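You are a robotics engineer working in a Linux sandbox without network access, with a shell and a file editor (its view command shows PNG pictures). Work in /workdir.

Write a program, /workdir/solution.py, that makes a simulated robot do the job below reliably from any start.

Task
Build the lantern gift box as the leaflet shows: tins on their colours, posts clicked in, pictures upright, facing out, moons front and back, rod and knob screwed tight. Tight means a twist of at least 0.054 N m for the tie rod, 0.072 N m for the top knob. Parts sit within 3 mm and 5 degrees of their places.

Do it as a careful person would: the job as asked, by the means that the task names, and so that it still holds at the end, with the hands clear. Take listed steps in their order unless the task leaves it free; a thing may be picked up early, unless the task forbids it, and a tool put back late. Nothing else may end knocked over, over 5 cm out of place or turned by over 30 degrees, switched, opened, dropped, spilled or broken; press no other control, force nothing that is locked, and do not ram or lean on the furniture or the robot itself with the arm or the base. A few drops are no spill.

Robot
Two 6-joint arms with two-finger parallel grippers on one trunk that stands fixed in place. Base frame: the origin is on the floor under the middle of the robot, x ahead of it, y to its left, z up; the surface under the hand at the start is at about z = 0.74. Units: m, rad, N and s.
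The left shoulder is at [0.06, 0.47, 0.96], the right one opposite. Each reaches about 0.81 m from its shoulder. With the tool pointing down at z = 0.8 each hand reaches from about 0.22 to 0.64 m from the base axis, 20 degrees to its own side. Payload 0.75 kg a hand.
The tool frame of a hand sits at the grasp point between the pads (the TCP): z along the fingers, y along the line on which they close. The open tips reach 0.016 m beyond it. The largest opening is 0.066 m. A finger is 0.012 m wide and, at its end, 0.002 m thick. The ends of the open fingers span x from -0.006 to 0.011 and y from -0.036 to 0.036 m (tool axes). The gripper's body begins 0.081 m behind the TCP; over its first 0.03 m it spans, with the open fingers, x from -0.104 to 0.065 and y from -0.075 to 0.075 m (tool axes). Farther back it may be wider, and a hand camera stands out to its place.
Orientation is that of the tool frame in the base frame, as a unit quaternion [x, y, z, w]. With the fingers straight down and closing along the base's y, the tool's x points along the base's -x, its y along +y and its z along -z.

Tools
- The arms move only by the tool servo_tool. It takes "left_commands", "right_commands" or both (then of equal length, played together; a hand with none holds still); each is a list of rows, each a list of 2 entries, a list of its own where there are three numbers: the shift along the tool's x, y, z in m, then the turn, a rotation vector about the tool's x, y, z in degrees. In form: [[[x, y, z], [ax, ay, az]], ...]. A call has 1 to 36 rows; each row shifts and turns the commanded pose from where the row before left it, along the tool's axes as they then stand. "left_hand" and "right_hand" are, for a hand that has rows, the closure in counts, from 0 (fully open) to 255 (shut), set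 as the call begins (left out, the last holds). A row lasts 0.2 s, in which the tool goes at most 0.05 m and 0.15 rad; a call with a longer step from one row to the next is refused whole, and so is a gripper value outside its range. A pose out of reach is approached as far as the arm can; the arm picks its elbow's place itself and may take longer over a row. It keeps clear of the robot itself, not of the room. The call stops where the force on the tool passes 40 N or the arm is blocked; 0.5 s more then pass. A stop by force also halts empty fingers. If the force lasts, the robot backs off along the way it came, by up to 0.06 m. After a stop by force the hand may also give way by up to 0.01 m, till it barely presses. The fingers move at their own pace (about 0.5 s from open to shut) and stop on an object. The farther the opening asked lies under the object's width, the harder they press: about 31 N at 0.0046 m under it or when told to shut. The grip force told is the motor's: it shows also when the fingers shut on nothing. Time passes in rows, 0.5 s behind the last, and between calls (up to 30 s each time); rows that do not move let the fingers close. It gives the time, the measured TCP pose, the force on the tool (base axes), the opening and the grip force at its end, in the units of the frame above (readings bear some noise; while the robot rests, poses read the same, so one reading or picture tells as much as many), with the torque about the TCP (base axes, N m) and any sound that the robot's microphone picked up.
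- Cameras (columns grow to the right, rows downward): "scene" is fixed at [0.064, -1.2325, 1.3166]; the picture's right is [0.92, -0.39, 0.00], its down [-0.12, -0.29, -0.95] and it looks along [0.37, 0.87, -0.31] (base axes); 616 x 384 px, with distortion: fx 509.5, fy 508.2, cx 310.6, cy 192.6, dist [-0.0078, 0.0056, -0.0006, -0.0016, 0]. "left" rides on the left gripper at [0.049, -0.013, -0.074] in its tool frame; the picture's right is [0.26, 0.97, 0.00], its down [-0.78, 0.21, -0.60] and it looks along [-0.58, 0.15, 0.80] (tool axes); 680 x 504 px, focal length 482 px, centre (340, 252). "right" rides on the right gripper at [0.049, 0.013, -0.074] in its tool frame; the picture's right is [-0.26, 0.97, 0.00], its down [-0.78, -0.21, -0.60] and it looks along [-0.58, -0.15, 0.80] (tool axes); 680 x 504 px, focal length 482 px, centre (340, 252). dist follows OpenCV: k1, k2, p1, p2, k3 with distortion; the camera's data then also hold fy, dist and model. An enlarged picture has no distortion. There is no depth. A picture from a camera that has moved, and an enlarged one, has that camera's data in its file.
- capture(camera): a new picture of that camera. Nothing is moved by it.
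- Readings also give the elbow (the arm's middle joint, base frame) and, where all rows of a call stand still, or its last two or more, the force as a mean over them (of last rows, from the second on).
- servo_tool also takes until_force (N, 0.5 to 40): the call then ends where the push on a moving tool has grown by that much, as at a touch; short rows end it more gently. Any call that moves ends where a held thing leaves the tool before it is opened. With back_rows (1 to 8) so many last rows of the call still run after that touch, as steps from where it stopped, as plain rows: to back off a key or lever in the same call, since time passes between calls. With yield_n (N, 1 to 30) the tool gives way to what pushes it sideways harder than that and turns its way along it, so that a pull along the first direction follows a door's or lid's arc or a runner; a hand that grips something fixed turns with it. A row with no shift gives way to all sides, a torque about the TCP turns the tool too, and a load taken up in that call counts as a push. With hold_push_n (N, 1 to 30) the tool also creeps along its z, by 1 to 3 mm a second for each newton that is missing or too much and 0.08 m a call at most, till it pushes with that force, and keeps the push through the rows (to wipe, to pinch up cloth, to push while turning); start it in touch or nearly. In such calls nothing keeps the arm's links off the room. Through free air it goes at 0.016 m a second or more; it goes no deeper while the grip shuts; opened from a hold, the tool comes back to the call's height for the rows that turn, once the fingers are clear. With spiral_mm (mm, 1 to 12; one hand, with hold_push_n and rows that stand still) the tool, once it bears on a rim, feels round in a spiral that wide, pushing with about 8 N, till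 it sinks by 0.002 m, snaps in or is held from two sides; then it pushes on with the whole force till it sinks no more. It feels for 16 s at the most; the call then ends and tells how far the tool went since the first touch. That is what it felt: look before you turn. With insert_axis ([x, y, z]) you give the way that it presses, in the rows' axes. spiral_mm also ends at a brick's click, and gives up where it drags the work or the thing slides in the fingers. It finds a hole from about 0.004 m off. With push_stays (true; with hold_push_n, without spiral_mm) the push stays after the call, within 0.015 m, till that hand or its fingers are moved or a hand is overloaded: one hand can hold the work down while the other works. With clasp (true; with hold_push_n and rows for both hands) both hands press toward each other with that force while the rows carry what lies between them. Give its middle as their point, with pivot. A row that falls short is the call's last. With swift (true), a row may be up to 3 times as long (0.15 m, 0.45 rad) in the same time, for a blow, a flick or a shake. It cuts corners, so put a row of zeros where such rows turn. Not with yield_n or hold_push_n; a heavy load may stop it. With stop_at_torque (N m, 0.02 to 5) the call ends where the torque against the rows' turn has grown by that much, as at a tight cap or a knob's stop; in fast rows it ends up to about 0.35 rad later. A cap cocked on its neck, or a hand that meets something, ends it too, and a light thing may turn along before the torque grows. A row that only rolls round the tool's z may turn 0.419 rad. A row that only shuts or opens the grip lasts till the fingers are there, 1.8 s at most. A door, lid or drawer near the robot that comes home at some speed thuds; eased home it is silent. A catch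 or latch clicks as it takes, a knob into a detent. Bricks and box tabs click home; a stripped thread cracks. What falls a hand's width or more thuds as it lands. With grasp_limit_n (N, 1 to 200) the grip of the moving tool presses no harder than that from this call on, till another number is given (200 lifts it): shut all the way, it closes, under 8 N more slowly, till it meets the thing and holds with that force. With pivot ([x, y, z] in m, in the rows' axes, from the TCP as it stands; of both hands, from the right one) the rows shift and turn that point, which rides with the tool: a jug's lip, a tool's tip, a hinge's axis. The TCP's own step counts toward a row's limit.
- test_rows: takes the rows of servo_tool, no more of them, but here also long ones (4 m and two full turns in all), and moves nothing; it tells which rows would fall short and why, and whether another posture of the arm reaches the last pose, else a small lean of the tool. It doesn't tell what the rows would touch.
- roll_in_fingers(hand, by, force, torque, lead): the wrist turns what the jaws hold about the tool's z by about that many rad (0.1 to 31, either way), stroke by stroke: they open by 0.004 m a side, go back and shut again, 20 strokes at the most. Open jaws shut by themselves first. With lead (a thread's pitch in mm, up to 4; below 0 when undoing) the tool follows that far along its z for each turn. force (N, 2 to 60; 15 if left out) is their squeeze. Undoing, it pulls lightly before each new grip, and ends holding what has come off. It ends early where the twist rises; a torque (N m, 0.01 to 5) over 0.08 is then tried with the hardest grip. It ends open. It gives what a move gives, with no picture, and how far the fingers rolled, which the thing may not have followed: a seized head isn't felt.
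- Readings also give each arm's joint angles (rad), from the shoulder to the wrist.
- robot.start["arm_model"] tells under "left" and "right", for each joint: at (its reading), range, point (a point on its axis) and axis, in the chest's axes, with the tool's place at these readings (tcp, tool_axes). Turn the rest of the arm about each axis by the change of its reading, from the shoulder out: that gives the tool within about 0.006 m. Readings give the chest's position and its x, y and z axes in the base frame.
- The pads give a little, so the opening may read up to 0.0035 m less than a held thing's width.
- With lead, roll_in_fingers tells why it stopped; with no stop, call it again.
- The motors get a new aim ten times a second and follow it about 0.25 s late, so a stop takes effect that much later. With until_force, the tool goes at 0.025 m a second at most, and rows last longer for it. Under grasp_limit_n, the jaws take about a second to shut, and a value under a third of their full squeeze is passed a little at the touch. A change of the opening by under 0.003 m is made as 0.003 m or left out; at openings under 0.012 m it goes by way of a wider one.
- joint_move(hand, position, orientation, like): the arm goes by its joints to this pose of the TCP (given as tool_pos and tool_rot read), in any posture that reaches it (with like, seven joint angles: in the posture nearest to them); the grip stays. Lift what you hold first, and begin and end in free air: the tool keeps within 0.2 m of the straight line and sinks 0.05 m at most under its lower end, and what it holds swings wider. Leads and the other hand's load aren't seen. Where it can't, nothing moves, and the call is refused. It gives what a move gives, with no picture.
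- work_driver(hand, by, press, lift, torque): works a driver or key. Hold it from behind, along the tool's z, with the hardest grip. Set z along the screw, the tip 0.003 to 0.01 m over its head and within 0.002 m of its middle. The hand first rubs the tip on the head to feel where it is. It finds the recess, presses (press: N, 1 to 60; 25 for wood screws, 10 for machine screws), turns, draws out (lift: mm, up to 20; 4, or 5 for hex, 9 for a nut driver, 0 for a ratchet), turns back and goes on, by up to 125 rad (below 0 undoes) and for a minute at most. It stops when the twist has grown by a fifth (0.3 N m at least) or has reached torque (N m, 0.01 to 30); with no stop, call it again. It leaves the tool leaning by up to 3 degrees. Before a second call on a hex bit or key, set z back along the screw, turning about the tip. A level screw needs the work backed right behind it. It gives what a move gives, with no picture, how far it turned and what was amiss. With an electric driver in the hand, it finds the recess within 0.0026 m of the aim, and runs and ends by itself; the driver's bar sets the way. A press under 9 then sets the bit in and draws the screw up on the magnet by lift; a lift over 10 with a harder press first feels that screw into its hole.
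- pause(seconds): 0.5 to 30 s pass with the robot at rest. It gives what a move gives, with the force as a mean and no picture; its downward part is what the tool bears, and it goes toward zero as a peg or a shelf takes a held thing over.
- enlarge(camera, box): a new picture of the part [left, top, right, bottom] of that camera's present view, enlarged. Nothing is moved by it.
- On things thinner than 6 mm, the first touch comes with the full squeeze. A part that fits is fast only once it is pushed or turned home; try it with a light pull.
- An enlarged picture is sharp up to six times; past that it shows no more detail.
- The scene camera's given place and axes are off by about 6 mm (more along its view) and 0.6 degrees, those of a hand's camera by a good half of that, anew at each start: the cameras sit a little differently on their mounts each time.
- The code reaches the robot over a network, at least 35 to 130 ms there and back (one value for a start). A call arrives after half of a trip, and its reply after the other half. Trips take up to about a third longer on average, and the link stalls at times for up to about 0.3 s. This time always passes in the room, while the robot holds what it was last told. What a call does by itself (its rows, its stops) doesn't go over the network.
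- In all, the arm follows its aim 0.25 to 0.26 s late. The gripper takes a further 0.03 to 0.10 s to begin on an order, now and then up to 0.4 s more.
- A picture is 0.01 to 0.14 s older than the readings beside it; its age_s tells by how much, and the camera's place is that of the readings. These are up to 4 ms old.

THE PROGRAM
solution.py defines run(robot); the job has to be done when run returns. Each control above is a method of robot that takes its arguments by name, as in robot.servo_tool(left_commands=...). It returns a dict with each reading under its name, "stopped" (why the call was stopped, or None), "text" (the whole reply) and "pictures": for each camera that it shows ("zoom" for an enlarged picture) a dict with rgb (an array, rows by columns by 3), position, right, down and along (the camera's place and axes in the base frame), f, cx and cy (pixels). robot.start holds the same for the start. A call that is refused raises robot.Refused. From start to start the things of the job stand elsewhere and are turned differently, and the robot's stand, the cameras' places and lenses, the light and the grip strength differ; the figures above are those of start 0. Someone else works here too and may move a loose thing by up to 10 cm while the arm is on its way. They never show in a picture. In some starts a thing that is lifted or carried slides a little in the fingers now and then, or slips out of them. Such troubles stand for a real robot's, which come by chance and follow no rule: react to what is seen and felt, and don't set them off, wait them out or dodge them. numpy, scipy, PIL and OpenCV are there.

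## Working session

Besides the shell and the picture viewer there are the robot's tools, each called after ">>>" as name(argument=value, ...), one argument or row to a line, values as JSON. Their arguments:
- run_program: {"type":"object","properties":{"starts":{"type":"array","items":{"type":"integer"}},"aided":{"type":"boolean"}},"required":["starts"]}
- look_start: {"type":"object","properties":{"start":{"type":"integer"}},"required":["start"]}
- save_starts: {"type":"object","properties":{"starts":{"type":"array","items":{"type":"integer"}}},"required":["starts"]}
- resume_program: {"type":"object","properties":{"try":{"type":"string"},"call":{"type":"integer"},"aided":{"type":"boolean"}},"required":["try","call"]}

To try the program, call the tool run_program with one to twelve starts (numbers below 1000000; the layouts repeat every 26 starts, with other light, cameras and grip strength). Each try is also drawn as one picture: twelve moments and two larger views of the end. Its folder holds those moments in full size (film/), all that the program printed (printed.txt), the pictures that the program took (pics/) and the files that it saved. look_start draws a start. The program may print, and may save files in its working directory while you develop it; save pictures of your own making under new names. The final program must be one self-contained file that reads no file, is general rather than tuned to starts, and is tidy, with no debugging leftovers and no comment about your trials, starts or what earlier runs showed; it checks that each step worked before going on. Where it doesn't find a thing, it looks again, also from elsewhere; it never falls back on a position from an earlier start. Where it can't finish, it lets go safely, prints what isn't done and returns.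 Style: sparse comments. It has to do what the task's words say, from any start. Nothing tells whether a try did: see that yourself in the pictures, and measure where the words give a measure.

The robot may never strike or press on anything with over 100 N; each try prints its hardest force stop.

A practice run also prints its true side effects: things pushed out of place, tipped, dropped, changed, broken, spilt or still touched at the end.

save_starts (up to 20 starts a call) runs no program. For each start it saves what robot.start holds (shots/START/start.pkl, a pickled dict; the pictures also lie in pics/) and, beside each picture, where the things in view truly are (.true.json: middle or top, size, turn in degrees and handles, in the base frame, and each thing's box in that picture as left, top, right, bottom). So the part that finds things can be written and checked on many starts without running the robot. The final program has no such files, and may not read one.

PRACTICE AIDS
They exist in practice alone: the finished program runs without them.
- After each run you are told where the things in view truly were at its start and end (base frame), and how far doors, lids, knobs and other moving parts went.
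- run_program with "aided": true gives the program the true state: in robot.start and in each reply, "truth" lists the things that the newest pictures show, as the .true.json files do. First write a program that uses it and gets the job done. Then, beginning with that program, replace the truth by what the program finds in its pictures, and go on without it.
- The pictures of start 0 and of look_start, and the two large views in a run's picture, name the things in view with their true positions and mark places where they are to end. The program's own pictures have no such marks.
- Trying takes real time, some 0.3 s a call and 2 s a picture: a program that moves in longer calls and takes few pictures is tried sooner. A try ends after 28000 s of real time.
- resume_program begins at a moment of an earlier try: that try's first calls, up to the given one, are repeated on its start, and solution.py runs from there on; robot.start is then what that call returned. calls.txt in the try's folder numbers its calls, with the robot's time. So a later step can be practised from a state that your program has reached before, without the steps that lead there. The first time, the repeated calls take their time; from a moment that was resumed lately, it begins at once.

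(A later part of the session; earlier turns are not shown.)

```bash
cd /workdir; cat src/g_job.py
```

```text
# ---------------------------------------------------------------- the job

BENCH = np.array([0.28, 0.0])  # where both hands reach the box with their fingers upright
SPOT = np.array([0.29, 0.25])  # free table beside it


class Mouth:
    """Where a corner of a held part, its toe, enters a hole. Poses are mm and degrees from there, x toward the toe."""

    def __init__(self, arm, part, base, goal, toe, depth, heading=None):
        self.arm, self.part, self.base = arm, part, base
        self.toe = level(*np.array(toe) * MM, np.arctan2(toe[1], toe[0]) if heading is None else heading)
        self.entry = shifted(goal, EZ * depth * MM) @ self.toe
        self.last, self.path = None, []

    @property
    def pose(self):
        return self.base.pose @ self.entry

    @property
    def state(self):
        return untwist(inv(self.pose) @ self.part.pose @ self.toe) / spread(1, 1)

    def tool(self, *x):
        return self.pose @ twist(np.r_[x, np.zeros(6 - len(x))] * spread(1, 1)) @ inv(self.part.T @ self.toe)

    def hover(self, *x):
        self.arm.move(self.tool(*x), 0.005, still=2)
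        self.arm.settle(self.tool(*x), self.pose[:3, 3], (1.2, 1.2, 2), 3)
        self.last = np.r_[self.state, 0, 0, 0]

    def push(self, *x, force=(0, 0, 0), wait=True, step=3.0):
        """Steers the toe toward a pose, with the arm's springs set to press it on with a force (N)."""
        x = np.r_[x, np.zeros(6 - len(x)), force]
        n = int(np.abs((x - self.last) * [1, 1, 1, 1, 1, 1, 3, 3, 1]).max() / step) + 1
        for y in np.linspace(self.last, x, n + 1)[1:]:
            strain = self.arm.strain(self.pose[:3, :3] @ y[6:], apply(self.pose, y[:3] * MM))
            self.path.append(self.arm.solve(self.tool(*y[:6])) + strain)
        self.last = x
        if wait:
            path, self.path = self.path, []
            if self.arm.follow(path, still=1, touching=True):
                self.last = np.r_[self.state, 0, 0, 0]
            note("      push", x[:6], x[6:], "->", self.state, self.arm.force)  #dbg
        return self.state


class Job(Kit):
    def slide_base(self):
        """Pinches the web between two wells and slides the base to the bench."""
        arm, base = self.right, self.base
        start = base.T.copy()
        square_on = yaw_of(start) - wrap(yaw_of(start) - yaw_of(self.rack.T), np.pi / 2)
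        end = level(*BENCH, TABLE + FEET, yaw_of(start) - wrap(yaw_of(start), np.pi / 2))
        x = apply(inv(self.rack.T), start[:3, 3])[0]
        skin = base.shape.skin[base.shape.skin[:, 2] > 0.01]

        def way(y):
            lane = [level(*apply(self.rack.T, (at, y, 0))[:2], TABLE + FEET, square_on) for at in (x - 0.02, min(x - 0.03, -0.225))]
            stops = [start] + lane + [end]
            return [blend(a, b, s) for a, b in zip(stops, stops[1:])
                    for s in np.linspace(0, 1, int(norm(untwist(inv(a) @ b) * [1, 1, 1, 0, 0, 0.15]) / 0.012) + 2)[1:]]

        def room(poses):
            return [min(b.shape.gap(apply(inv(b.pose) @ T, skin), 0.03) for b in self.things if b is not base) for T in poses]
        poses = max((way(y) for y in np.arange(-0.24, -0.3, -0.01)), key=lambda poses: -np.mean(np.exp(-np.array(room(poses)) / 0.005)))
        grips = []
        for tilt, k, side in itertools.product((10, 20, 30, 36), range(4), (-1, 1)):
            G = level(0, 0, 0, k * np.pi / 2) @ frame(np.array([side * WELL - 3, 0, DECK + 5]) * MM, aim(0, tilt * DEG))
            path = [arm.chain.solve(T @ G, 0.0, 0.97) for T in [shifted(start, EZ * 0.04), start] + poses[::4] + [end]]
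            if all(q is not None for q in path):
                grips.append((tilt + 20 * np.abs(path)[:, 3].max() + 3 * side, G, path[0]))
        _, G, above = min(grips, key=lambda g: g[0])
        arm.grip(0.042)
        self.travel(arm, above)
        arm.settle(shifted(start @ G, EZ * 0.022), within=(2, 2, 3))
        arm.move(start @ G, 0.005)
        arm.settle(start @ G, within=(2, 2, 1.5))
        arm.grip(0.0)
        note("pinch", arm.opening, arm.force)  #dbg
        path = [arm.q]
        for T in poses:
            path.append(arm.solve(shifted(T @ G, EZ * 0.002), path[-1]))
        stopped = arm.follow(path[1:])
        note("dragged", stopped, arm.force, untwist(inv(end @ G) @ arm.pose) / spread(1, 1))  #dbg
        T = arm.pose @ inv(G)
        self.calibration.forget(base)
        base.T = level(*T[:2, 3], TABLE + FEET, yaw_of(T))
        arm.grip(0.036)
        arm.move(shifted(arm.pose, EZ * 0.05))
        arm.grip(0.066)

    def bench(self):
        """Measures the base at the bench with both arms."""
        for arm, side in ((self.right, 1), (self.left, -1)):
            looks = [((70 * side,), 0.28, (15,)), ((130 * side, 120 * side), 0.28, (10,))]
            self.calibrate(arm, self.base, [self.base], EZ * DECK * MM, looks, 1)
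            if arm is self.right:
                self.rest(arm)

    def take(self, arm, part, options, width, opening, lifts, release=None, axial=False):
        """Picks a part up by the best of the options; gives the grip and the place that go with it."""
        G, place = self.choose(arm, part, options, opening, lifts, release)
        T = part.pose @ G
        back = (-T[:3, 2] if axial else EZ) * (apply(part.pose, part.shape.skin)[:, 2].max() - T[2, 3] + 0.026)
        arm.grip(opening)
        self.travel(arm, arm.solve(shifted(T, back), np.zeros(6)))
        if not self.confirm(arm, part):
            raise Trouble(f"the {part.name} isn't there")
        T = part.pose @ G
        arm.settle(shifted(T, back), within=(1.5, 1.5, 6), tries=3)
        arm.move(T, 0.01, still=2)
        arm.settle(T, within=(1.5, 1.5, 3), tries=3)
        before = arm.pose
        arm.grip(0.0, 10 if part.name == "panel" and abs(G[0, 2]) > 0.1 else 200)
        note("   gripped", arm.opening / MM, untwist(inv(before) @ arm.pose) / spread(1, 1))  #dbg
        if arm.opening < 0.4 * width:
            raise Trouble(f"the {part.name} isn't in the fingers")
        part.attach(arm.hand)
        arm.load = part
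        arm.move(shifted(arm.pose, EZ * lifts[0]), 0.01)
        return G, place

    def release(self, arm, goal, opening, lift):
        arm.ease()
        arm.grip(opening)
        arm.load.parent, arm.load.T = self.base, goal
        arm.load = None
        arm.move(shifted(arm.pose, EZ * lift), 0.015, still=0)

    def observe(self, arm, points, poses, stay=True):
        """Puts the other hand's camera where it sees the points and stays out of the way of these poses."""
        closing = np.arctan2(poses[0][1, 1], poses[0][0, 1]) / DEG
        side = 1 if arm is self.left else -1
        azimuths = sorted(range(20, 170, 10), key=lambda a: abs(wrap(side * a - closing, 180)) + 0.6 * abs(a - 90))
        ghosts = [body for T in poses for body in arm.ghost(arm.solve(T, np.zeros(6)))]
        self.travel(arm.mate, self.viewpoint(arm.mate, points, side * np.array(azimuths), (0.27, 0.32, 0.38), (15, 25, 5), (arm.load,), ghosts, stay), still=4)

    def ease_of(self, arm, poses, ignore=(), opening=None):
        """Room and comfort of the arm at these poses; higher is better."""
        joints = [arm.chain.solve(T, 0.0, 0.98) for T in poses]
        if any(q is None for q in joints):
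            return -np.inf
        return min(self.gap(arm, q, [*ignore, *arm.mate.bodies], opening, 0.01, False) / MM - abs(q[3]) - 3 * arm.chain.stretch(T)
                   for q, T in zip(joints, poses))

    def lead_in(self, arm, part, goal, depth, toes, lean, dip):
        """Dips a leaning part's lowest corner into its hole, draws it against the wall, and rights it there."""
        mouth = max((Mouth(arm, part, self.base, goal, toe, depth) for toe in toes),
                    key=lambda m: self.ease_of(arm, [m.tool(-4.5, 0, 25, 0, lean), m.tool(0, 0, 0, 0, lean)], [self.base]))
        note("   lean toward", mouth.pose[:3, 0])  #dbg
        hole = apply(self.base.pose @ goal, EZ * depth * MM)
        points = [hole + EZ * z + 0.008 * np.array([a, b, 0]) for a, b in CORNERS for z in (0.002, 0.02, 0.04)]
        self.travel(arm, arm.solve(mouth.tool(-4.5, 0, 15, 0, lean), np.zeros(6)))
        self.observe(arm, points, [mouth.tool(5, 0, -3, 0, lean), mouth.tool(0, 0, -depth)])
        for attempt in range(5):
            self.watch(arm, part)
            mouth.hover(-4.5, 0, 5, 0, lean)
            mouth.push(-4.5, 0, -dip, 0, lean)
            mouth.push(0, 0, -dip - 0.5, 0, lean, wait=False)
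            for push in (1.2, 2.2, 3.2):
                if mouth.push(0, 0, -dip - 0.5, 0, lean, force=(push, 0, -1.5))[0] > -1.5:
                    break
            mouth.push(0, 0, -dip - 1, 0, 0.7 * lean, force=(1.5, 0, -3.5), wait=False)
            mouth.push(0, 0, -dip - 2, force=(1.5, 0, -3.5), wait=False)
            for sway in ((0, -2), (2, 0), (-2, 0), (0, 2), (0, -3.5)):
                if mouth.push(0, 0, -8, *sway, force=(0.8, 0, -3))[2] < -5:
                    return mouth
            arm.ease()
            arm.move(shifted(arm.pose, EZ * 0.012), 0.004, still=3)
        raise Trouble(f"the {part.name} doesn't go in")

    def place_tins(self):
        arm = self.left
        for tin, well in zip(self.tins, self.wells):
            note("TIN", well)  #dbg
            goal = frame(well)
            grips = [(tilt, frame(EZ * (TIN_HEIGHT - 12) * MM, aim(heading * DEG, tilt * DEG))) for heading in (-60, -30, 0, 30) for tilt in (5, 15, 25)]
            places = [self.base.pose @ goal @ level(0, 0, 0, k * np.pi / 4) for k in range(8)]
            G, place = self.take(arm, tin, [(*grip, place) for grip in grips for place in places], 0.04, 0.056, (0.04, 0.1), 0.05)
            goal = inv(self.base.pose) @ place
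            mouth = self.lead_in(arm, tin, goal, WELL_DEPTH, [rot(EZ * k * np.pi / 4) @ (20, 0, 0) for k in range(8)], 10, 4)
            mouth.push(0, 0, -WELL_DEPTH, force=(0, 0, -2))
            self.release(arm, goal, 0.05, 0.05)

    def place_posts(self):
        arm = self.left
        corners = sorted(CORNERS, key=lambda c: -apply(self.base.pose, (*c, 0))[1])
        for post, (a, b) in zip(self.posts, corners):
            note("POST", a, b)  #dbg
            goal = frame(np.array([a * SOCKET, b * SOCKET, DECK - TENON]) * MM)
            grips = [(tilt + h / 3, frame(EZ * h * MM, aim(heading * DEG, tilt * DEG))) for heading in (-90, 0, 90) for tilt in (0, 5, 12, 20, 28) for h in (90, 110, 125)]
            places = [self.base.pose @ goal @ level(0, 0, 0, k * np.pi / 2) for k in range(4)]
            G, place = self.take(arm, post, [(*grip, place) for grip in grips for place in places], 0.018, 0.034, (0.045, 0.08))
            goal = inv(self.base.pose) @ place
            mouth = self.lead_in(arm, post, goal, TENON, square(5.9, 0), 15, 2.4)
            for force in (8, 13, 18, 23, 28):
                if mouth.push(0, 0, -TENON, force=(0, 0, -force))[2] < -TENON - 4 or "snap" in arm.reply["text"]:
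                    break
            self.watch(arm, post)
            note("   seen", mouth.state)  #dbg
            self.release(arm, goal, 0.034, 0.17 - G[2, 3])

    def seek(self, mouth):
        """Rubs a held nut over the end of its screw till it drops on."""
        arm, part = mouth.arm, mouth.part
        for attempt in range(8):
            self.watch(arm, part)
            mouth.hover(0, 0, 3)
            mouth.push(0, 0, 0, wait=False)
            depth = mouth.push(0, 0, -0.5, force=(0, 0, -2))[2]
            for n, x in enumerate((0, 0.8, 1.6, 0, -0.8, -1.6)):
                if depth > -1.3:
                    depth = mouth.push(x, 2.5 * (-1) ** n, -1, force=(0, 0.7 * (-1) ** n, -2), step=1.5)[2]
            mouth.push(0, 0, -2.5, force=(0, 0, -2))
            self.watch(arm, part)
            note("   seen", mouth.state)  #dbg
            if mouth.state[2] < -1.5 and norm(mouth.state[:2]) < 1.2:
                return
            arm.ease()
            arm.move(shifted(arm.pose, EZ * 0.008), 0.004, still=2)
        raise Trouble(f"the {part.name} doesn't find its thread")

    def screw(self, arm, goal, width, free_run, tight, squeeze=200):
        """Screws the held part down; near its seat in short strokes, since slipping fingers soon wander off it."""
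        part, height = arm.load, arm.pose[2, 3]
        part.parent, part.T, arm.load = self.base, goal, None
        turned, running, twists = 0.0, [], []

        def centre(within):
            arm.settle(frame((*self.base.place[:2], height), aim(yaw_of(arm.pose @ frame(R=aim(0).T)))), within=(within, within, 4), tries=3)
        while turned < free_run + 20:
            turn, before = min(arm.reading[5] + 2.7, max(0.45, free_run - turned)), arm.q[5]
            if turn > 0.5:
                if arm.roll(turn, turn / (2 * np.pi) * MM, 0.2, stop_at_torque=0.04):
                    free_run = min(free_run, turned + 6)
                else:
                    running.append(arm.torque[2])
            else:
                arm.roll(turn, 0.0, 0.06)
                twists.append(arm.torque[2] - np.median(running or [0.1]))
            turned += before - arm.q[5]
            note("   turned", round(turned, 2), arm.torque[2], arm.opening, np.array(twists[-1:]), rod_truth(arm.robot) if turned > free_run else "")  #dbg
            arm.grip(width + 0.02)
            if len(twists) > 2 and np.median(twists[-3:]) > 1.4 * tight:
                return
            if arm.reading[5] < -2.1:
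                centre(3)
                arm.roll(arm.reading[5] - 2.7)
            centre(1.3)
            arm.grip(0.0, squeeze)
            arm.follow([arm.q + arm.strain(-4 * EZ, arm.pose[:3, 3])], touching=True, still=0)
        raise Trouble(f"the {part.name} doesn't get tight")

    def place_rod(self):
        arm, rod = self.left, self.rod
        square_on = wrap(yaw_of(self.base.T), np.pi / 2)
        foot = apply(self.base.pose, EZ * DECK * MM)
        options = [(h / 3, frame(EZ * h * MM, aim(heading * DEG)), level(*foot, square_on - heading * DEG))
                   for heading in range(-180, 180, 15) for h in (150, 170, 190)]
        G, place = self.take(arm, rod, options, 0.012, 0.034, (0.035, 0.08))
        goal = inv(self.base.pose) @ place
        mouth = Mouth(arm, rod, self.base, goal, (0, 0, 0), STUD, square_on - yaw_of(place))
        self.travel(arm, arm.solve(mouth.tool(0, 0, 75), np.zeros(6)))
        self.observe(arm, [mouth.pose[:3, 3] + EZ * z + 0.004 * np.array([a, b, 0]) for a, b in CORNERS for z in (0.002, 0.02, 0.04)], [mouth.tool(0)])
        self.watch(arm, rod)
        mouth.hover(0, 0, 10)
        self.seek(mouth)
        self.screw(arm, goal, 0.012, 33, 0.054)
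        arm.move(shifted(arm.pose, EZ * (0.245 - G[2, 3])), 0.015, still=0)

    @staticmethod
    def edge_grip(offset, tilt, slant=0.0, depth=9):
        """On a panel's top edge, the hand tilted in the panel's plane and slanted out of it."""
        return frame(np.array([0, offset, PANEL_HEIGHT - depth]) * MM, rot(-EY * slant * DEG) @ aim(-np.pi / 2, tilt * DEG))

    def fetch_panel(self, arm, panel):
        """Draws a panel from the rack; a slanted grip is a light one, which lets it swing into line as it comes free."""
        shapes = list(itertools.product((20, 40), (25, 35, 45), range(0, 50, 3)))
        options = [(2 * slant, self.edge_grip(offset, tilt, slant), None) for offset, tilt, slant in shapes]
        G, _ = self.take(arm, panel, options, 0.002, 0.04, (0.028, 0), axial=True)
        offset, tilt, slant = next(shape for shape, option in zip(shapes, options) if option[1] is G)
        note("   grip", offset, tilt, slant)  #dbg
        note("   lifted", arm.opening / MM, arm.force)  #dbg
        arm.grip(0.0)
        panel.T = inv(self.edge_grip(offset, tilt))

    def regrip(self, arm, panel, G):
        """Stands the panel on the table, where the loosened fingers keep it upright while they shift along it."""
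        spots = [level(*SPOT + [0, y], TABLE, yaw * DEG) for y in (-0.03, 0.03) for yaw in range(-90, 91, 30)]
        spot = max(spots, key=lambda S: self.ease_of(arm, [S @ blend(inv(panel.T), G, s) for s in (0, 0.5, 1)], opening=0.013))
        note("   spot", spot[:3, 3], yaw_of(spot) / DEG)  #dbg
        self.travel(arm, arm.solve(shifted(spot, EZ * 0.02) @ inv(panel.T), np.zeros(6)))
        self.inspect(arm, panel)
        arm.move(spot @ inv(panel.T), 0.005, still=2)
        arm.settle(spot @ inv(panel.T), spot[:3, 3], (2, 2, 2), 2)
        arm.ease()
        arm.grip(0.013)
        arm.move(spot @ G, 0.01, still=2)
        arm.settle(spot @ G, within=(1.5, 1.5, 2), tries=3)
        panel.T = inv(arm.pose) @ spot
        arm.grip(0.0)
        panel.T = self.flush(panel.T)
        arm.move(shifted(arm.pose, EZ * 0.03), 0.01)
        self.inspect(arm, panel)

    @staticmethod
    def flush(T):
        """A flat part's pose in the hand once the fingers have shut on it."""
        turned = frame(R=swing(T[:3, 0], EY * np.sign(T[1, 0]))) @ T
        return shifted(turned, -EY * turned[1, 3])

    def inspect(self, arm, part):
        view = arm.capture()
        loose = Loose(part, (4, 0.3, 4), (0.3, 4, 0.3), inv(part.T))
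        fit = Fit([view], [part], [loose], self.scene, (20, 12, 6, 3, 2))
        note("   inspect", part.name, arm.opening / MM, fit.support(), loose.offset / spread(1, 1), np.sqrt(np.diag(fit.covariance(part))) / spread(1, 1))  #dbg
        snap(view, [part], self.scene, "inspect")  #dbg
        loose.undo()

    def find_grooves(self, mouth, tip):
        """One low corner of the panel finds its groove first, then the other."""
        mouth.hover(-2, 0, 4, 0, tip)
        mouth.push(-2, 0, 0, 0, tip, wait=False)
        if not any(mouth.push(-2, y, -2, 0, tip, force=(0, 0.25 * y, -2), step=1.5)[2] < -2.5 for y in (0, 2.5, -2.5)):
            return False
        if not any(mouth.push(0.5, y, -7, 0, tip, force=(1.2, 0.2 * y, -1.5), step=1.5)[0] > -2 for y in (0, 2.5, -2.5)):
            return False
        for yaw in (0, 1.5, -1.5, 2.5, -2.5):
            state = mouth.push(0.5, 0, -9, 0, 0.5, yaw, force=(1.0, 0, -2), step=1.0)
            if state[2] + 2.1 * state[4] < -3:
                break
        self.watch(mouth.arm, mouth.part)
        x, y, z, _, tip, yaw = mouth.state
        note("   seen", mouth.state)  #dbg
        return max(z, z + 2.1 * tip) < -2 and max(abs(x), abs(y), abs(y - 2.1 * yaw)) < 2.5

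    def slot_panel(self, arm, panel, goal):
        depth, tip = POST_HEIGHT - TENON, 3.0
        mouth = max((Mouth(arm, panel, self.base, goal, (0, y, 0), depth) for y in (-60.4, 60.4)),
                    key=lambda m: self.ease_of(arm, [m.tool(-2, 0, 12, 0, tip)]))
        self.travel(arm, arm.solve(mouth.tool(-2, 0, 12, 0, tip), np.zeros(6)))
        points = [apply(mouth.pose, np.array([x, y, z]) * MM) for x in (5, -10, -110, -126) for y in (-4, 4) for z in (2, 40)]
        self.observe(arm, points, [mouth.tool(0, 0, 10), mouth.tool(0, 0, -depth)], False)
        for attempt in range(6):
            self.watch(arm, panel)
            if self.find_grooves(mouth, tip):
                break
            arm.ease()
            arm.move(shifted(arm.pose, EZ * (8 - min(mouth.state[2], 0)) * MM), 0.004, still=2)
        else:
            raise Trouble("a panel doesn't find its grooves")
        mouth.push(0, 0, -20, force=(0, 0, -1.5), step=5)
        for z in (-45, -70, -95, -115, 5 - depth):
            arm.move(mouth.tool(0, 0, z), 0.006)
            note("      slide", mouth.state, arm.force)  #dbg
        self.watch(arm, panel)
        note("   seen", mouth.state)  #dbg
        self.release(arm, goal, 0.02, 0.04)

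    def place_panels(self):
        arm = self.left
        sides = [level(0, 0, 0, k * np.pi / 2) @ frame(np.array([-SOCKET, 0, DECK]) * MM) for k in range(4)]
        sides.sort(key=lambda T: apply(self.base.pose @ T, (0, 0, 0)) @ [-1, 1, 0])
        for i in (1, 0, 3, 2):
            panel = self.panels[i]
            goal = sides.pop(next(k for k, T in enumerate(sides) if (abs(T[:3, 0] @ self.front) > 0.5) == (panel in self.moons)))
            note("PANEL", i, apply(self.base.pose @ goal, (0, 0, 0)))  #dbg
            self.fetch_panel(arm, panel)
            place = self.base.pose @ goal
            grips = [self.edge_grip(offset, tilt) for offset in (-15, 0, 15) for tilt in (-35, -25, 25, 35, 45)]
            G = max(grips, key=lambda G: self.ease_of(arm, [shifted(place @ G, EZ * h) for h in (0.003, 0.145)], [panel], 0.012))
            self.regrip(arm, panel, G)
            self.slot_panel(arm, panel, goal)

    def place_roof(self, roof, size, rest):
        """Threads a roof over the rod, down to what it rests on, so many mm above the deck."""
        arm, depth = self.right, ROD_HEIGHT - rest
        _, _, eave, collar, foot, _ = size
        goal, opening = frame(EZ * (DECK + rest - eave) * MM), (2 * collar + 20) * MM
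        turns = [level(0, 0, 0, k * np.pi / 2) for k in range(4)]
        options = [(tilt, A @ frame(EZ * (foot + 17) * MM, aim(0, tilt * DEG)), self.base.pose @ goal @ B)
                   for A in turns for B in turns for tilt in range(5, 35, 5)]
        G, place = self.take(arm, roof, options, 2 * collar * MM, opening, (0.06, (depth + 25) * MM))
        goal = inv(self.base.pose) @ place
        mouth = Mouth(arm, roof, self.base, goal, (0, 0, eave), depth, 0.0)
        self.travel(arm, arm.solve(mouth.tool(0, 0, eave + 14), np.zeros(6)))
        points = [self.base.place + np.array(p) * MM for z in (DECK + 70, DECK + 135, DECK + ROD_HEIGHT + 20) for p in square(80, z)]
        self.observe(arm, points, [mouth.tool(0, 0, 20), mouth.tool(0, 0, -depth)], False)
        cross = np.array([(0, 0), (1, 0), (0, 1), (-1, 0), (0, -1)])
        for attempt in range(4):
            self.watch(arm, roof)
            mouth.hover(0, 0, 4)
            if (any(mouth.push(x, y, -5, force=(0.2 * x, 0.2 * y, -1))[2] < -3 for x, y in 3 * cross)
                    and any(mouth.push(x, y, -22, force=(0.2 * x, 0.2 * y, -1.5))[2] < -18 for x, y in 1.5 * cross)):
                break
            arm.ease()
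            arm.move(shifted(arm.pose, EZ * (8 - min(mouth.state[2], 0)) * MM), 0.004, still=2)
        else:
            raise Trouble(f"the {roof.name} doesn't go over the rod")
        rim = eave - depth
        for z in np.linspace(-22, rim + 6, int(depth / 25) + 1)[1:]:
            arm.move(mouth.tool(0, 0, z), 0.006)
            note("      slide", mouth.state, arm.force)  #dbg
        for attempt in range(3):
            self.watch(arm, roof)
            mouth.last = np.r_[mouth.state, 0, 0, 0]
            if any(mouth.push(0, 0, rim - 3, 0, 0, yaw, force=(0, 0, -1.5), step=1.5)[2] < rim - 2 for yaw in (0, 1, -1, 2, -2, 3, -3)):
                mouth.push(0, 0, -depth, force=(0, 0, -3))
            self.watch(arm, roof)
            note("   seen", mouth.state)  #dbg
            if mouth.state[2] < 2.5 - depth:
                break
            arm.ease()
            arm.move(shifted(arm.pose, EZ * 0.005), 0.004, still=2)
        else:
            raise Trouble(f"the {roof.name} doesn't settle")
        self.release(arm, goal, opening, (depth - foot + 30) * MM)

    def stand_knob(self):
        """Takes the lying knob with the hand tilted one way, and stands it on the table with the hand tilted the other."""
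        arm, knob = self.right, self.knob
        middle, axis = apply(knob.T, KNOB_MIDDLE), knob.T[:3, 2]
        side = unit(np.cross(EZ, axis))
        R = np.c_[np.cross(side, axis), side, axis]
        knob.T = frame(middle - R @ KNOB_MIDDLE, R)

        def grip(tilt, roll):
            R = aim(0, tilt * DEG, roll)
            return frame(KNOB_MIDDLE - 0.009 * R[:, 2], R)
        spots = [level(0.31, y, TABLE, yaw * DEG) for y in (-0.27, -0.35) for yaw in range(0, 360, 30)]
        options = [(0, G, spot) for G in (grip(52, 0), grip(40, np.pi)) for spot in spots]
        lying = level(0.36, -0.3, TABLE + 0.0144, -2.5) @ frame(R=rot(EY * np.pi / 2)) @ frame(-KNOB_MIDDLE)
        options += [(200, grip(90, roll), lying) for roll in (0, np.pi)]
        G, place = self.take(arm, knob, options, 0.029, 0.056, (0.05, 0.04))
        self.travel(arm, arm.solve(shifted(place, EZ * 0.02) @ inv(knob.T), np.zeros(6)))
        T = shifted(place, EZ * -0.001) @ inv(knob.T)
        arm.move(T, 0.005, still=2)
        arm.settle(T, place[:3, 3], (3, 3, 1.5), 2)
        self.release(arm, inv(self.base.pose) @ place, 0.056, 0.05)
        knob.attach(None)

    def place_knob(self):
        arm, knob = self.right, self.knob
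        self.find_knob()
        for attempt in range(4):
            if knob.T[2, 2] < 0.9:
                self.stand_knob()
                if not self.study_knob(apply(knob.T, KNOB_MIDDLE)):
                    self.find_knob()
        if knob.T[2, 2] < 0.9:
            raise Trouble("the knob won't stand")
        knob.T = frame(apply(knob.T, KNOB_MIDDLE) - KNOB_MIDDLE)
        square_on = wrap(yaw_of(self.base.T), np.pi / 2)
        foot = apply(self.base.pose, EZ * (DECK + KNOB_SEAT) * MM)
        options = [(0, frame(EZ * 0.028, aim(heading * DEG)), level(*foot, square_on - heading * DEG)) for heading in range(-180, 180, 15)]
        G, place = self.take(arm, knob, options, 0.029, 0.056, (0.04, 0.02))
        goal = inv(self.base.pose) @ place
        mouth = Mouth(arm, knob, self.base, goal, (0, 0, 0), ROD_HEIGHT - KNOB_SEAT, square_on - yaw_of(place))
        self.travel(arm, arm.solve(mouth.tool(0, 0, 12), np.zeros(6)))
        self.observe(arm, [mouth.pose[:3, 3] + np.array(p) * MM for z in (-30, -5, 20) for p in square(16, z)], [mouth.tool(0)], False)
        self.seek(mouth)
        save(self, "seek")  #dbg
        self.screw(arm, goal, 0.029, 25, 0.072, 14)
        arm.move(shifted(arm.pose, EZ * 0.03), 0.015, still=0)
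```

```bash
cd /workdir; cat src/a_geom.py src/d_arm.py
```

```text
"""Builds the lantern gift box with two soft arms, guided by edge models fitted to the hand cameras' pictures."""
import functools
import itertools

import cv2
import numpy as np
from scipy.spatial import ConvexHull
from scipy.spatial.transform import Rotation

MM = 1e-3
DEG = np.pi / 180
EX, EY, EZ = np.eye(3)


class Trouble(Exception):
    pass


# ---------------------------------------------------------------- geometry

def unit(v):
    v = np.asarray(v, float)
    return v / np.maximum(np.linalg.norm(v, axis=-1, keepdims=True), 1e-12)


def norm(v):
    return float(np.linalg.norm(v))


def rot(v):
    return cv2.Rodrigues(np.asarray(v, float))[0]


def rotvec(R):
    return Rotation.from_matrix(R[:3, :3]).as_rotvec()


def frame(p=(0, 0, 0), R=None):
    T = np.eye(4)
    T[:3, 3] = p
    if R is not None:
        T[:3, :3] = R
    return T


def level(x, y, z, yaw=0.0):
    return frame((x, y, z), rot(EZ * yaw))


def inv(T):
    return frame(-T[:3, :3].T @ T[:3, 3], T[:3, :3].T)


def apply(T, P):
    return np.asarray(P, float) @ T[:3, :3].T + T[:3, 3]


def twist(x):
    return frame(x[:3], rot(x[3:]))


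def untwist(T):
    return np.r_[T[:3, 3], rotvec(T)]


def rigid(T):
    return twist(untwist(T))


def shifted(T, d):
    return frame(T[:3, 3] + d, T[:3, :3])


def yaw_of(T):
    return float(np.arctan2(T[1, 0] - T[0, 1], T[0, 0] + T[1, 1]))


def wrap(a, period=2 * np.pi):
    return (a + period / 2) % period - period / 2


def angle(a, b):
    return float(np.arccos(np.clip(unit(a) @ unit(b), -1, 1)))


def swing(a, b):
    """The least rotation that takes direction a to b."""
    return rot(unit(np.cross(a, b)) * angle(a, b))


def turn_about(axis, a, b):
    """The angle about an axis that takes a toward b."""
    return float(np.arctan2(axis @ np.cross(a, b), a @ b - (axis @ a) * (axis @ b)))


def adjoint(T):
    """Carries twists given in the frame T over to the frame that T is given in."""
    R = T[:3, :3]
    return np.block([[R, np.cross(T[:3, 3], R.T).T], [np.zeros((3, 3)), R]])


def spread(shift, turn):
    return np.r_[np.broadcast_to(shift, 3) * MM, np.broadcast_to(turn, 3) * DEG]


def aim(heading, tilt=0.0, roll=0.0):
    """Tool axes: fingers down, then tilted out toward the heading, then rolled."""
    return rot(EZ * heading) @ rot(-EY * tilt) @ np.diag([-1.0, 1.0, -1.0]) @ rot(EZ * roll)


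def blend(A, B, s):
    return frame(A[:3, 3] + s * (B[:3, 3] - A[:3, 3]), A[:3, :3] @ rot(s * rotvec(A[:3, :3].T @ B[:3, :3])))
# ---------------------------------------------------------------- arms

JOINTS = [0, 1, 3, 4, 5, 6]
FRICTION = np.array([5.5, 11, 5.5, 2, 2, 4]) * 1e-3  # how far each joint trails its command (rad)
STIFFNESS = np.array([110, 270, 240, 20, 37, 10])  # N m / rad
STILL = [[0.0, 0.0, 0.0], [0.0, 0.0, 0.0]]


class Chain:
    """Kinematics of one arm, with the elbow up and the wrist bent down."""

    def __init__(self, start, side):
        model = start["arm_model"][side]
        chest = frame(start["chest position"], np.array(start["chest axes"]).T)
        self.home, self.limits = np.array(model["at"])[JOINTS], np.array(model["range"])[JOINTS]
        self.points = apply(chest, np.array(model["point"])[JOINTS])
        self.axes = unit(np.array(model["axis"])[JOINTS] @ chest[:3, :3].T)
        self.tool = chest @ frame(model["tcp"], Rotation.from_matrix(np.array(model["tool_axes"]).T).as_matrix())
        self.shoulder, self.elbow, self.wrist = self.points[[1, 2, 4]]
        self.back = apply(inv(self.tool), self.wrist)
        self.lengths = norm(self.elbow - self.shoulder), norm(self.wrist - self.elbow)

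    def walk(self, q):
        """The tool's pose and each joint's point and axis."""
        R, t, points, axes = np.eye(3), np.zeros(3), [], []
        for p, a, d in zip(self.points, self.axes, q - self.home):
            points.append(R @ p + t)
            axes.append(R @ a)
            R = R @ rot(a * d)
            t = points[-1] - R @ p
        return frame(t, R) @ self.tool, np.array(points), np.array(axes)

    def pose(self, q):
        return self.walk(q)[0]

    def jacobian(self, q, at):
        _, points, axes = self.walk(q)
        return np.c_[np.cross(axes, at - points), axes].T

    def stretch(self, T):
        return norm(apply(T, self.back) - self.shoulder) / sum(self.lengths)

    def solve(self, T, roll=0.0, most=0.985):
        """The joint angles for a tool pose, with the last one near roll; None if out of reach."""
        if self.stretch(T) > most:
            return None
        a, (l1, l2), d = self.axes, self.lengths, np.zeros(6)
        now, goal = self.wrist - self.shoulder, apply(T, self.back) - self.shoulder
        bend = [np.arccos(np.clip((v @ v - l1 ** 2 - l2 ** 2) / (2 * l1 * l2), -1, 1)) for v in (now, goal)]
        d[0], d[2] = turn_about(a[0], now, goal), bend[1] - bend[0]
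        bent = self.elbow - self.shoulder + rot(a[2] * d[2]) @ (self.wrist - self.elbow)
        d[1] = turn_about(a[1], bent, rot(-a[0] * d[0]) @ goal)
        rest = (rot(a[0] * d[0]) @ rot(a[1] * (d[1] + d[2]))).T @ T[:3, :3] @ self.tool[:3, :3].T
        d[4] = angle(a[3], rest @ a[5]) - angle(a[3], a[5])
        d[3] = turn_about(a[3], rot(a[4] * d[4]) @ a[5], rest @ a[5])
        d[5] = turn_about(a[5], a[4], rot(-a[4] * d[4]) @ rot(-a[3] * d[3]) @ rest @ a[4])
        q = self.home + d
        q[5] = roll + wrap(q[5] - roll)
        fits = (q > self.limits[:, 0] + 0.1).all() and (q < self.limits[:, 1] - 0.1).all()
        return q if fits and q[4] > 0.2 and abs(q[3]) < 2.0 else None


def pose_of(picture):
    axes = np.c_[picture["right"], picture["down"], picture["along"]]
    return frame(picture["position"], Rotation.from_matrix(axes).as_matrix())


class Arm:
    """An arm as it truly stands: its readings, put right by the joint offsets that the pictures show."""

    def __init__(self, robot, side):
        self.robot, self.side, self.chain = robot, side, Chain(robot.start, side)
        self.offsets, self.sag = np.zeros(6), np.zeros(6)
        self.load = self.mate = self.aimed = None
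        self.hand = Body(side + " hand")
        self.links = [Body(side + " link", link_shape()) for _ in range(2)]
        self.read(robot.start)
        self.command = self.reading.copy()
        self.mount = inv(self.chain.pose(self.reading)) @ pose_of(robot.start["pictures"][side])
        self.camera = Body(side + " camera", camera_shape(), self.mount, self.hand)
        self.bodies = [self.hand, self.camera] + self.links

    def read(self, reply):
        def get(name):
            return np.array(reply[f"{self.side}_{name}"], float)
        told = frame(get("tool_pos"), Rotation.from_quat(get("tool_rot")).as_matrix())
        q = get("joint angles")[JOINTS]
        T, sigma = self.chain.pose(q), spread(0.25, 0.08)
        J = self.chain.jacobian(q, T[:3, 3]) / sigma[:, None]
        miss = np.r_[told[:3, 3] - T[:3, 3], rotvec(told @ inv(T))] / sigma
        self.reading = q + np.linalg.solve(J.T @ J + np.eye(6) / 0.0006 ** 2, J.T @ miss)
        self.force = get("mean force" if self.side + "_mean force" in reply else "wrist_force")
        self.opening, self.torque = float(get("opening")), get("torque")
        self.hand.shape = hand_shape(round(self.opening / MM))
        self.update()

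    def update(self):
        self.q = self.reading + self.offsets
        self.hand.T, points, axes = self.chain.walk(self.q)
        for link, T in zip(self.links, self.link_poses(points, axes)):
            link.T = T

    @staticmethod
    def link_poses(points, axes):
        along = unit([points[2] - points[1], points[4] - points[2]])
        return [frame(p, np.c_[np.cross(axes[1], z), axes[1], z]) for p, z in zip(points[1:3], along)]

    def ghost(self, q):
        """The arm's bodies as they would stand at other joint angles."""
        T, points, axes = self.chain.walk(q)
        return [Body("ghost", b.shape, P) for b, P in zip(self.bodies, [T, T @ self.camera.T] + self.link_poses(points, axes))]

    @property
    def pose(self):
        return self.chain.pose(self.q)

    def solve(self, T, near=None):
        q = self.chain.solve(T, (self.q if near is None else near)[5], 0.996)
        if q is None:
            raise Trouble(f"the {self.side} arm can't reach there")
        return q

    def call(self, tool, **arguments):
        self.reply = getattr(self.robot, tool)(**arguments)
        self.read(self.reply)
        self.mate.read(self.reply)
        trace(self, tool, arguments, self.reply)  #dbg
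        return self.reply

    def rebase(self):
        """After a stop the command lies at the measured pose, where the arm's weight bears on its friction."""
        self.command, self.sag = self.reading.copy(), -FRICTION * [0, 1, 1, 0, 0, 0]

    def send(self, rows, **options):
        for i in range(0, len(rows), 36):
            reply = self.call("servo_tool", **{self.side + "_commands": rows[i:i + 36]}, **options)
            if reply["stopped"] or ("out of reach" in reply["text"] and "short by 0.0 m and 0.0" not in reply["text"]):
                self.rebase()
                return reply["stopped"] or "out of reach"
        return None

    def follow(self, path, still=1, pace=1.0, extra=0.0, boldness=1.0, touching=False, **options):
        """Goes along a joint path, the commands running ahead by what friction makes each joint trail.

        When touching, the path goes on from the last one's end, however far the arm was held back from that.
        """
        rows, command = [], self.command + extra
        last, slack = self.q, np.clip((self.command - self.reading - self.sag) / FRICTION, -1, 1)
        if touching and self.aimed is not None:
            last, slack = self.aimed
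        T, travel = self.chain.pose(self.command), np.zeros(6)
        for q in path:
            step = np.where(np.abs(q - last) > 0.0009, q - last, 0)
            edge = np.where(step == 0, slack, np.sign(step) * np.maximum(boldness, np.sign(step) * slack))
            command = command + step + (edge - slack) * FRICTION
            last, slack, travel = last + step, edge, travel + np.abs(step)
            goal = self.chain.pose(command)
            rows += rows_between(T, goal, pace)
            T = goal
        stopped = self.send(rows + [STILL] * still, **options)
        self.aimed = (last, slack) if touching and not stopped else None
        if self.aimed is not None:
            self.command = command
        elif not stopped:
            slack = np.where(travel > 0.03, slack, np.clip(slack + (last - self.q) / FRICTION, -1, 1))
            self.command = self.reading + np.clip(command - self.reading, -0.06, 0.06)
            self.sag = self.command - self.reading - slack * FRICTION
        return stopped

    def ease(self):
        """Stops pushing: the command comes back to where the arm stands."""
        command = self.reading + self.sag
        if not self.send(rows_between(self.chain.pose(self.command), self.chain.pose(command), 0.1) + [STILL]):
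            self.command = command
        self.aimed = None

    def strain(self, force, at):
        """How far the joints' commands must lie beyond them to push with a force."""
        return self.chain.jacobian(self.q, at)[:3].T @ force / STIFFNESS

    def line(self, T, step=0.02):
        """The joint path that takes the tool straight to a pose."""
        start = self.pose
        change = untwist(inv(start) @ T)
        n = int(max(norm(change[:3]) / step, norm(change[3:]) / (step * 5))) + 1
        path = [self.q]
        for k in range(n):
            path.append(self.solve(blend(start, T, (k + 1) / n), path[-1]))
        return path[1:]

    def move(self, T, step=0.02, **options):
        return self.follow(self.line(T, step), **options)

    def settle(self, T, at=None, within=(1.0, 1.0, 1.5), tries=6):
        """Corrects the pose till the point `at` of the goal is met within so many mm."""
        at = T[:3, 3] if at is None else at
        goal, extra = self.solve(T), 0.0
        for n in range(tries + 1):
            miss = apply(self.pose @ inv(T), at) - at
            if n == tries or (norm(miss / MM / within) < 1 and norm(rotvec(self.pose @ inv(T))) < 1.0 * DEG):
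                note("      settle", n, miss / MM, rotvec(self.pose @ inv(T)) / DEG)  #dbg
                return miss
            before = self.q
            if self.follow([goal], still=2, extra=extra, boldness=0.8):
                raise Trouble(f"the {self.side} arm met something")
            stuck = (np.abs(goal - self.q) > 0.002) & (np.abs(self.q - before) < 0.001)
            extra = stuck * np.sign(goal - self.q) * FRICTION * 0.3

    def roll(self, turn, drop=0.0, pace=0.35, **options):
        """Rolls the hand about its fingers, clockwise as seen from the wrist."""
        n = int(abs(turn) / pace) + 1
        goal = self.solve(self.chain.pose(self.command) @ frame(EZ * drop, rot(EZ * turn)), self.command - turn)
        stopped = self.send([[[0.0, 0.0, drop / n], [0.0, 0.0, turn / n / DEG]]] * n, **options)
        if not stopped:
            self.command = goal
        self.aimed = None
        return stopped

    def grip(self, opening, force=200):
        counts = int(np.clip(255 * (1 - opening / 0.066), 0, 255))
        self.send([STILL] * (3 if force == 200 else 6), grasp_limit_n=force, **{self.side + "_hand": counts})

    def capture(self, keep=False):
        """A view that rides on the hand or, to be kept, stays where it was taken."""
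        CALLS[0] += 1  #dbg
        picture = self.robot.capture(camera=self.side)["pictures"][self.side]
        hand, camera = self.ghost(self.q)[:2]
        return View(picture, camera, [hand]) if keep else View(picture, self.camera)


def rows_between(A, B, pace=1.0):
    change = untwist(inv(A) @ B)
    n = int(max(norm(change[:3]) / 0.045, norm(change[3:]) / 0.14) / pace) + 1
    poses = [blend(A, B, k / n) for k in range(n + 1)]
    steps = [untwist(inv(a) @ b) for a, b in zip(poses, poses[1:])]
    return [[step[:3].tolist(), (step[3:] / DEG).tolist()] for step in steps]


class Calibration:
    """Joint offsets, camera mounts and landmark poses from the places where the cameras saw the landmarks."""

    def __init__(self, arms):
        self.arms, self.sightings, self.marks = arms, [], {}
        self.mounts = {arm: (arm.camera.T.copy(), np.diag(spread((3.5, 3.5, 5), 0.35) ** 2)) for arm in arms}

    def add(self, arm, body, covariance):
        mark = self.marks.setdefault(body, Body(body.name, T=body.pose.copy()))
        self.sightings.append((arm, arm.reading.copy(), mark, inv(body.pose) @ arm.camera.pose, covariance))

    def knows(self, arm):
        return any(sighting[0] is arm for sighting in self.sightings)

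    def forget(self, body):
        """What was seen of the body still counts, but says nothing of where it is from now on."""
        self.marks.pop(body, None)

    def solve(self):
        marks = list(dict.fromkeys(s[2] for s in self.sightings))
        size = 24 + 6 * len(marks)
        for _ in range(5):
            H, g, misses = np.zeros((size, size)), np.zeros(size), []

            def term(miss, covariance, blocks, robust=False):
                J, W = np.zeros((6, size)), np.linalg.inv(covariance)
                for i, block in blocks:
                    J[:, i:i + 6] = block
                W = W / (1 + robust * miss @ W @ miss / 20)
                H[:] += J.T @ W @ J
                g[:] -= J.T @ W @ miss
            for k, arm in enumerate(self.arms):
                mount, covariance = self.mounts[arm]
                term(arm.offsets, np.diag(np.array([1.2, 1, 1, 2.5, 2.5, 3]) * DEG) ** 2, [(12 * k, np.eye(6))])
                term(untwist(inv(mount) @ arm.camera.T), covariance, [(12 * k + 6, np.eye(6))])
            for k, mark in enumerate(marks):
                flat = level(*mark.place[:2], TABLE + FEET * (mark.name == "base"), yaw_of(mark.T))
                term(untwist(inv(flat) @ mark.T), np.diag(spread((500, 500, 1), (0.1, 0.1, 90)) ** 2), [(24 + 6 * k, np.eye(6))])
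            for arm, reading, mark, seen, covariance in self.sightings:
                q = reading + arm.offsets
                camera = arm.chain.pose(q) @ arm.camera.T
                J = np.kron(np.eye(2), camera[:3, :3].T) @ arm.chain.jacobian(q, camera[:3, 3])
                noise = covariance + J @ J.T * 0.0006 ** 2 + np.diag(spread(0.15, 0.02) ** 2)
                miss, i = untwist(inv(mark.T @ seen) @ camera), 12 * self.arms.index(arm)
                term(miss, noise, [(i, J), (i + 6, np.eye(6)), (24 + 6 * marks.index(mark), -adjoint(inv(seen)))], _ > 1)
                misses.append(miss @ np.linalg.solve(noise, miss))  #dbg
            steps = np.linalg.solve(H, g).reshape(-1, 6)
            for k, arm in enumerate(self.arms):
                arm.offsets = arm.offsets + steps[2 * k]
                arm.camera.T = arm.camera.T @ twist(steps[2 * k + 1])
            for mark, step in zip(marks, steps[4:]):
                mark.T = mark.T @ twist(step)
        self.misses = np.array(misses)  #dbg
        for arm in self.arms:
            arm.update()
        for body, mark in self.marks.items():
            body.T = mark.T.copy()
```

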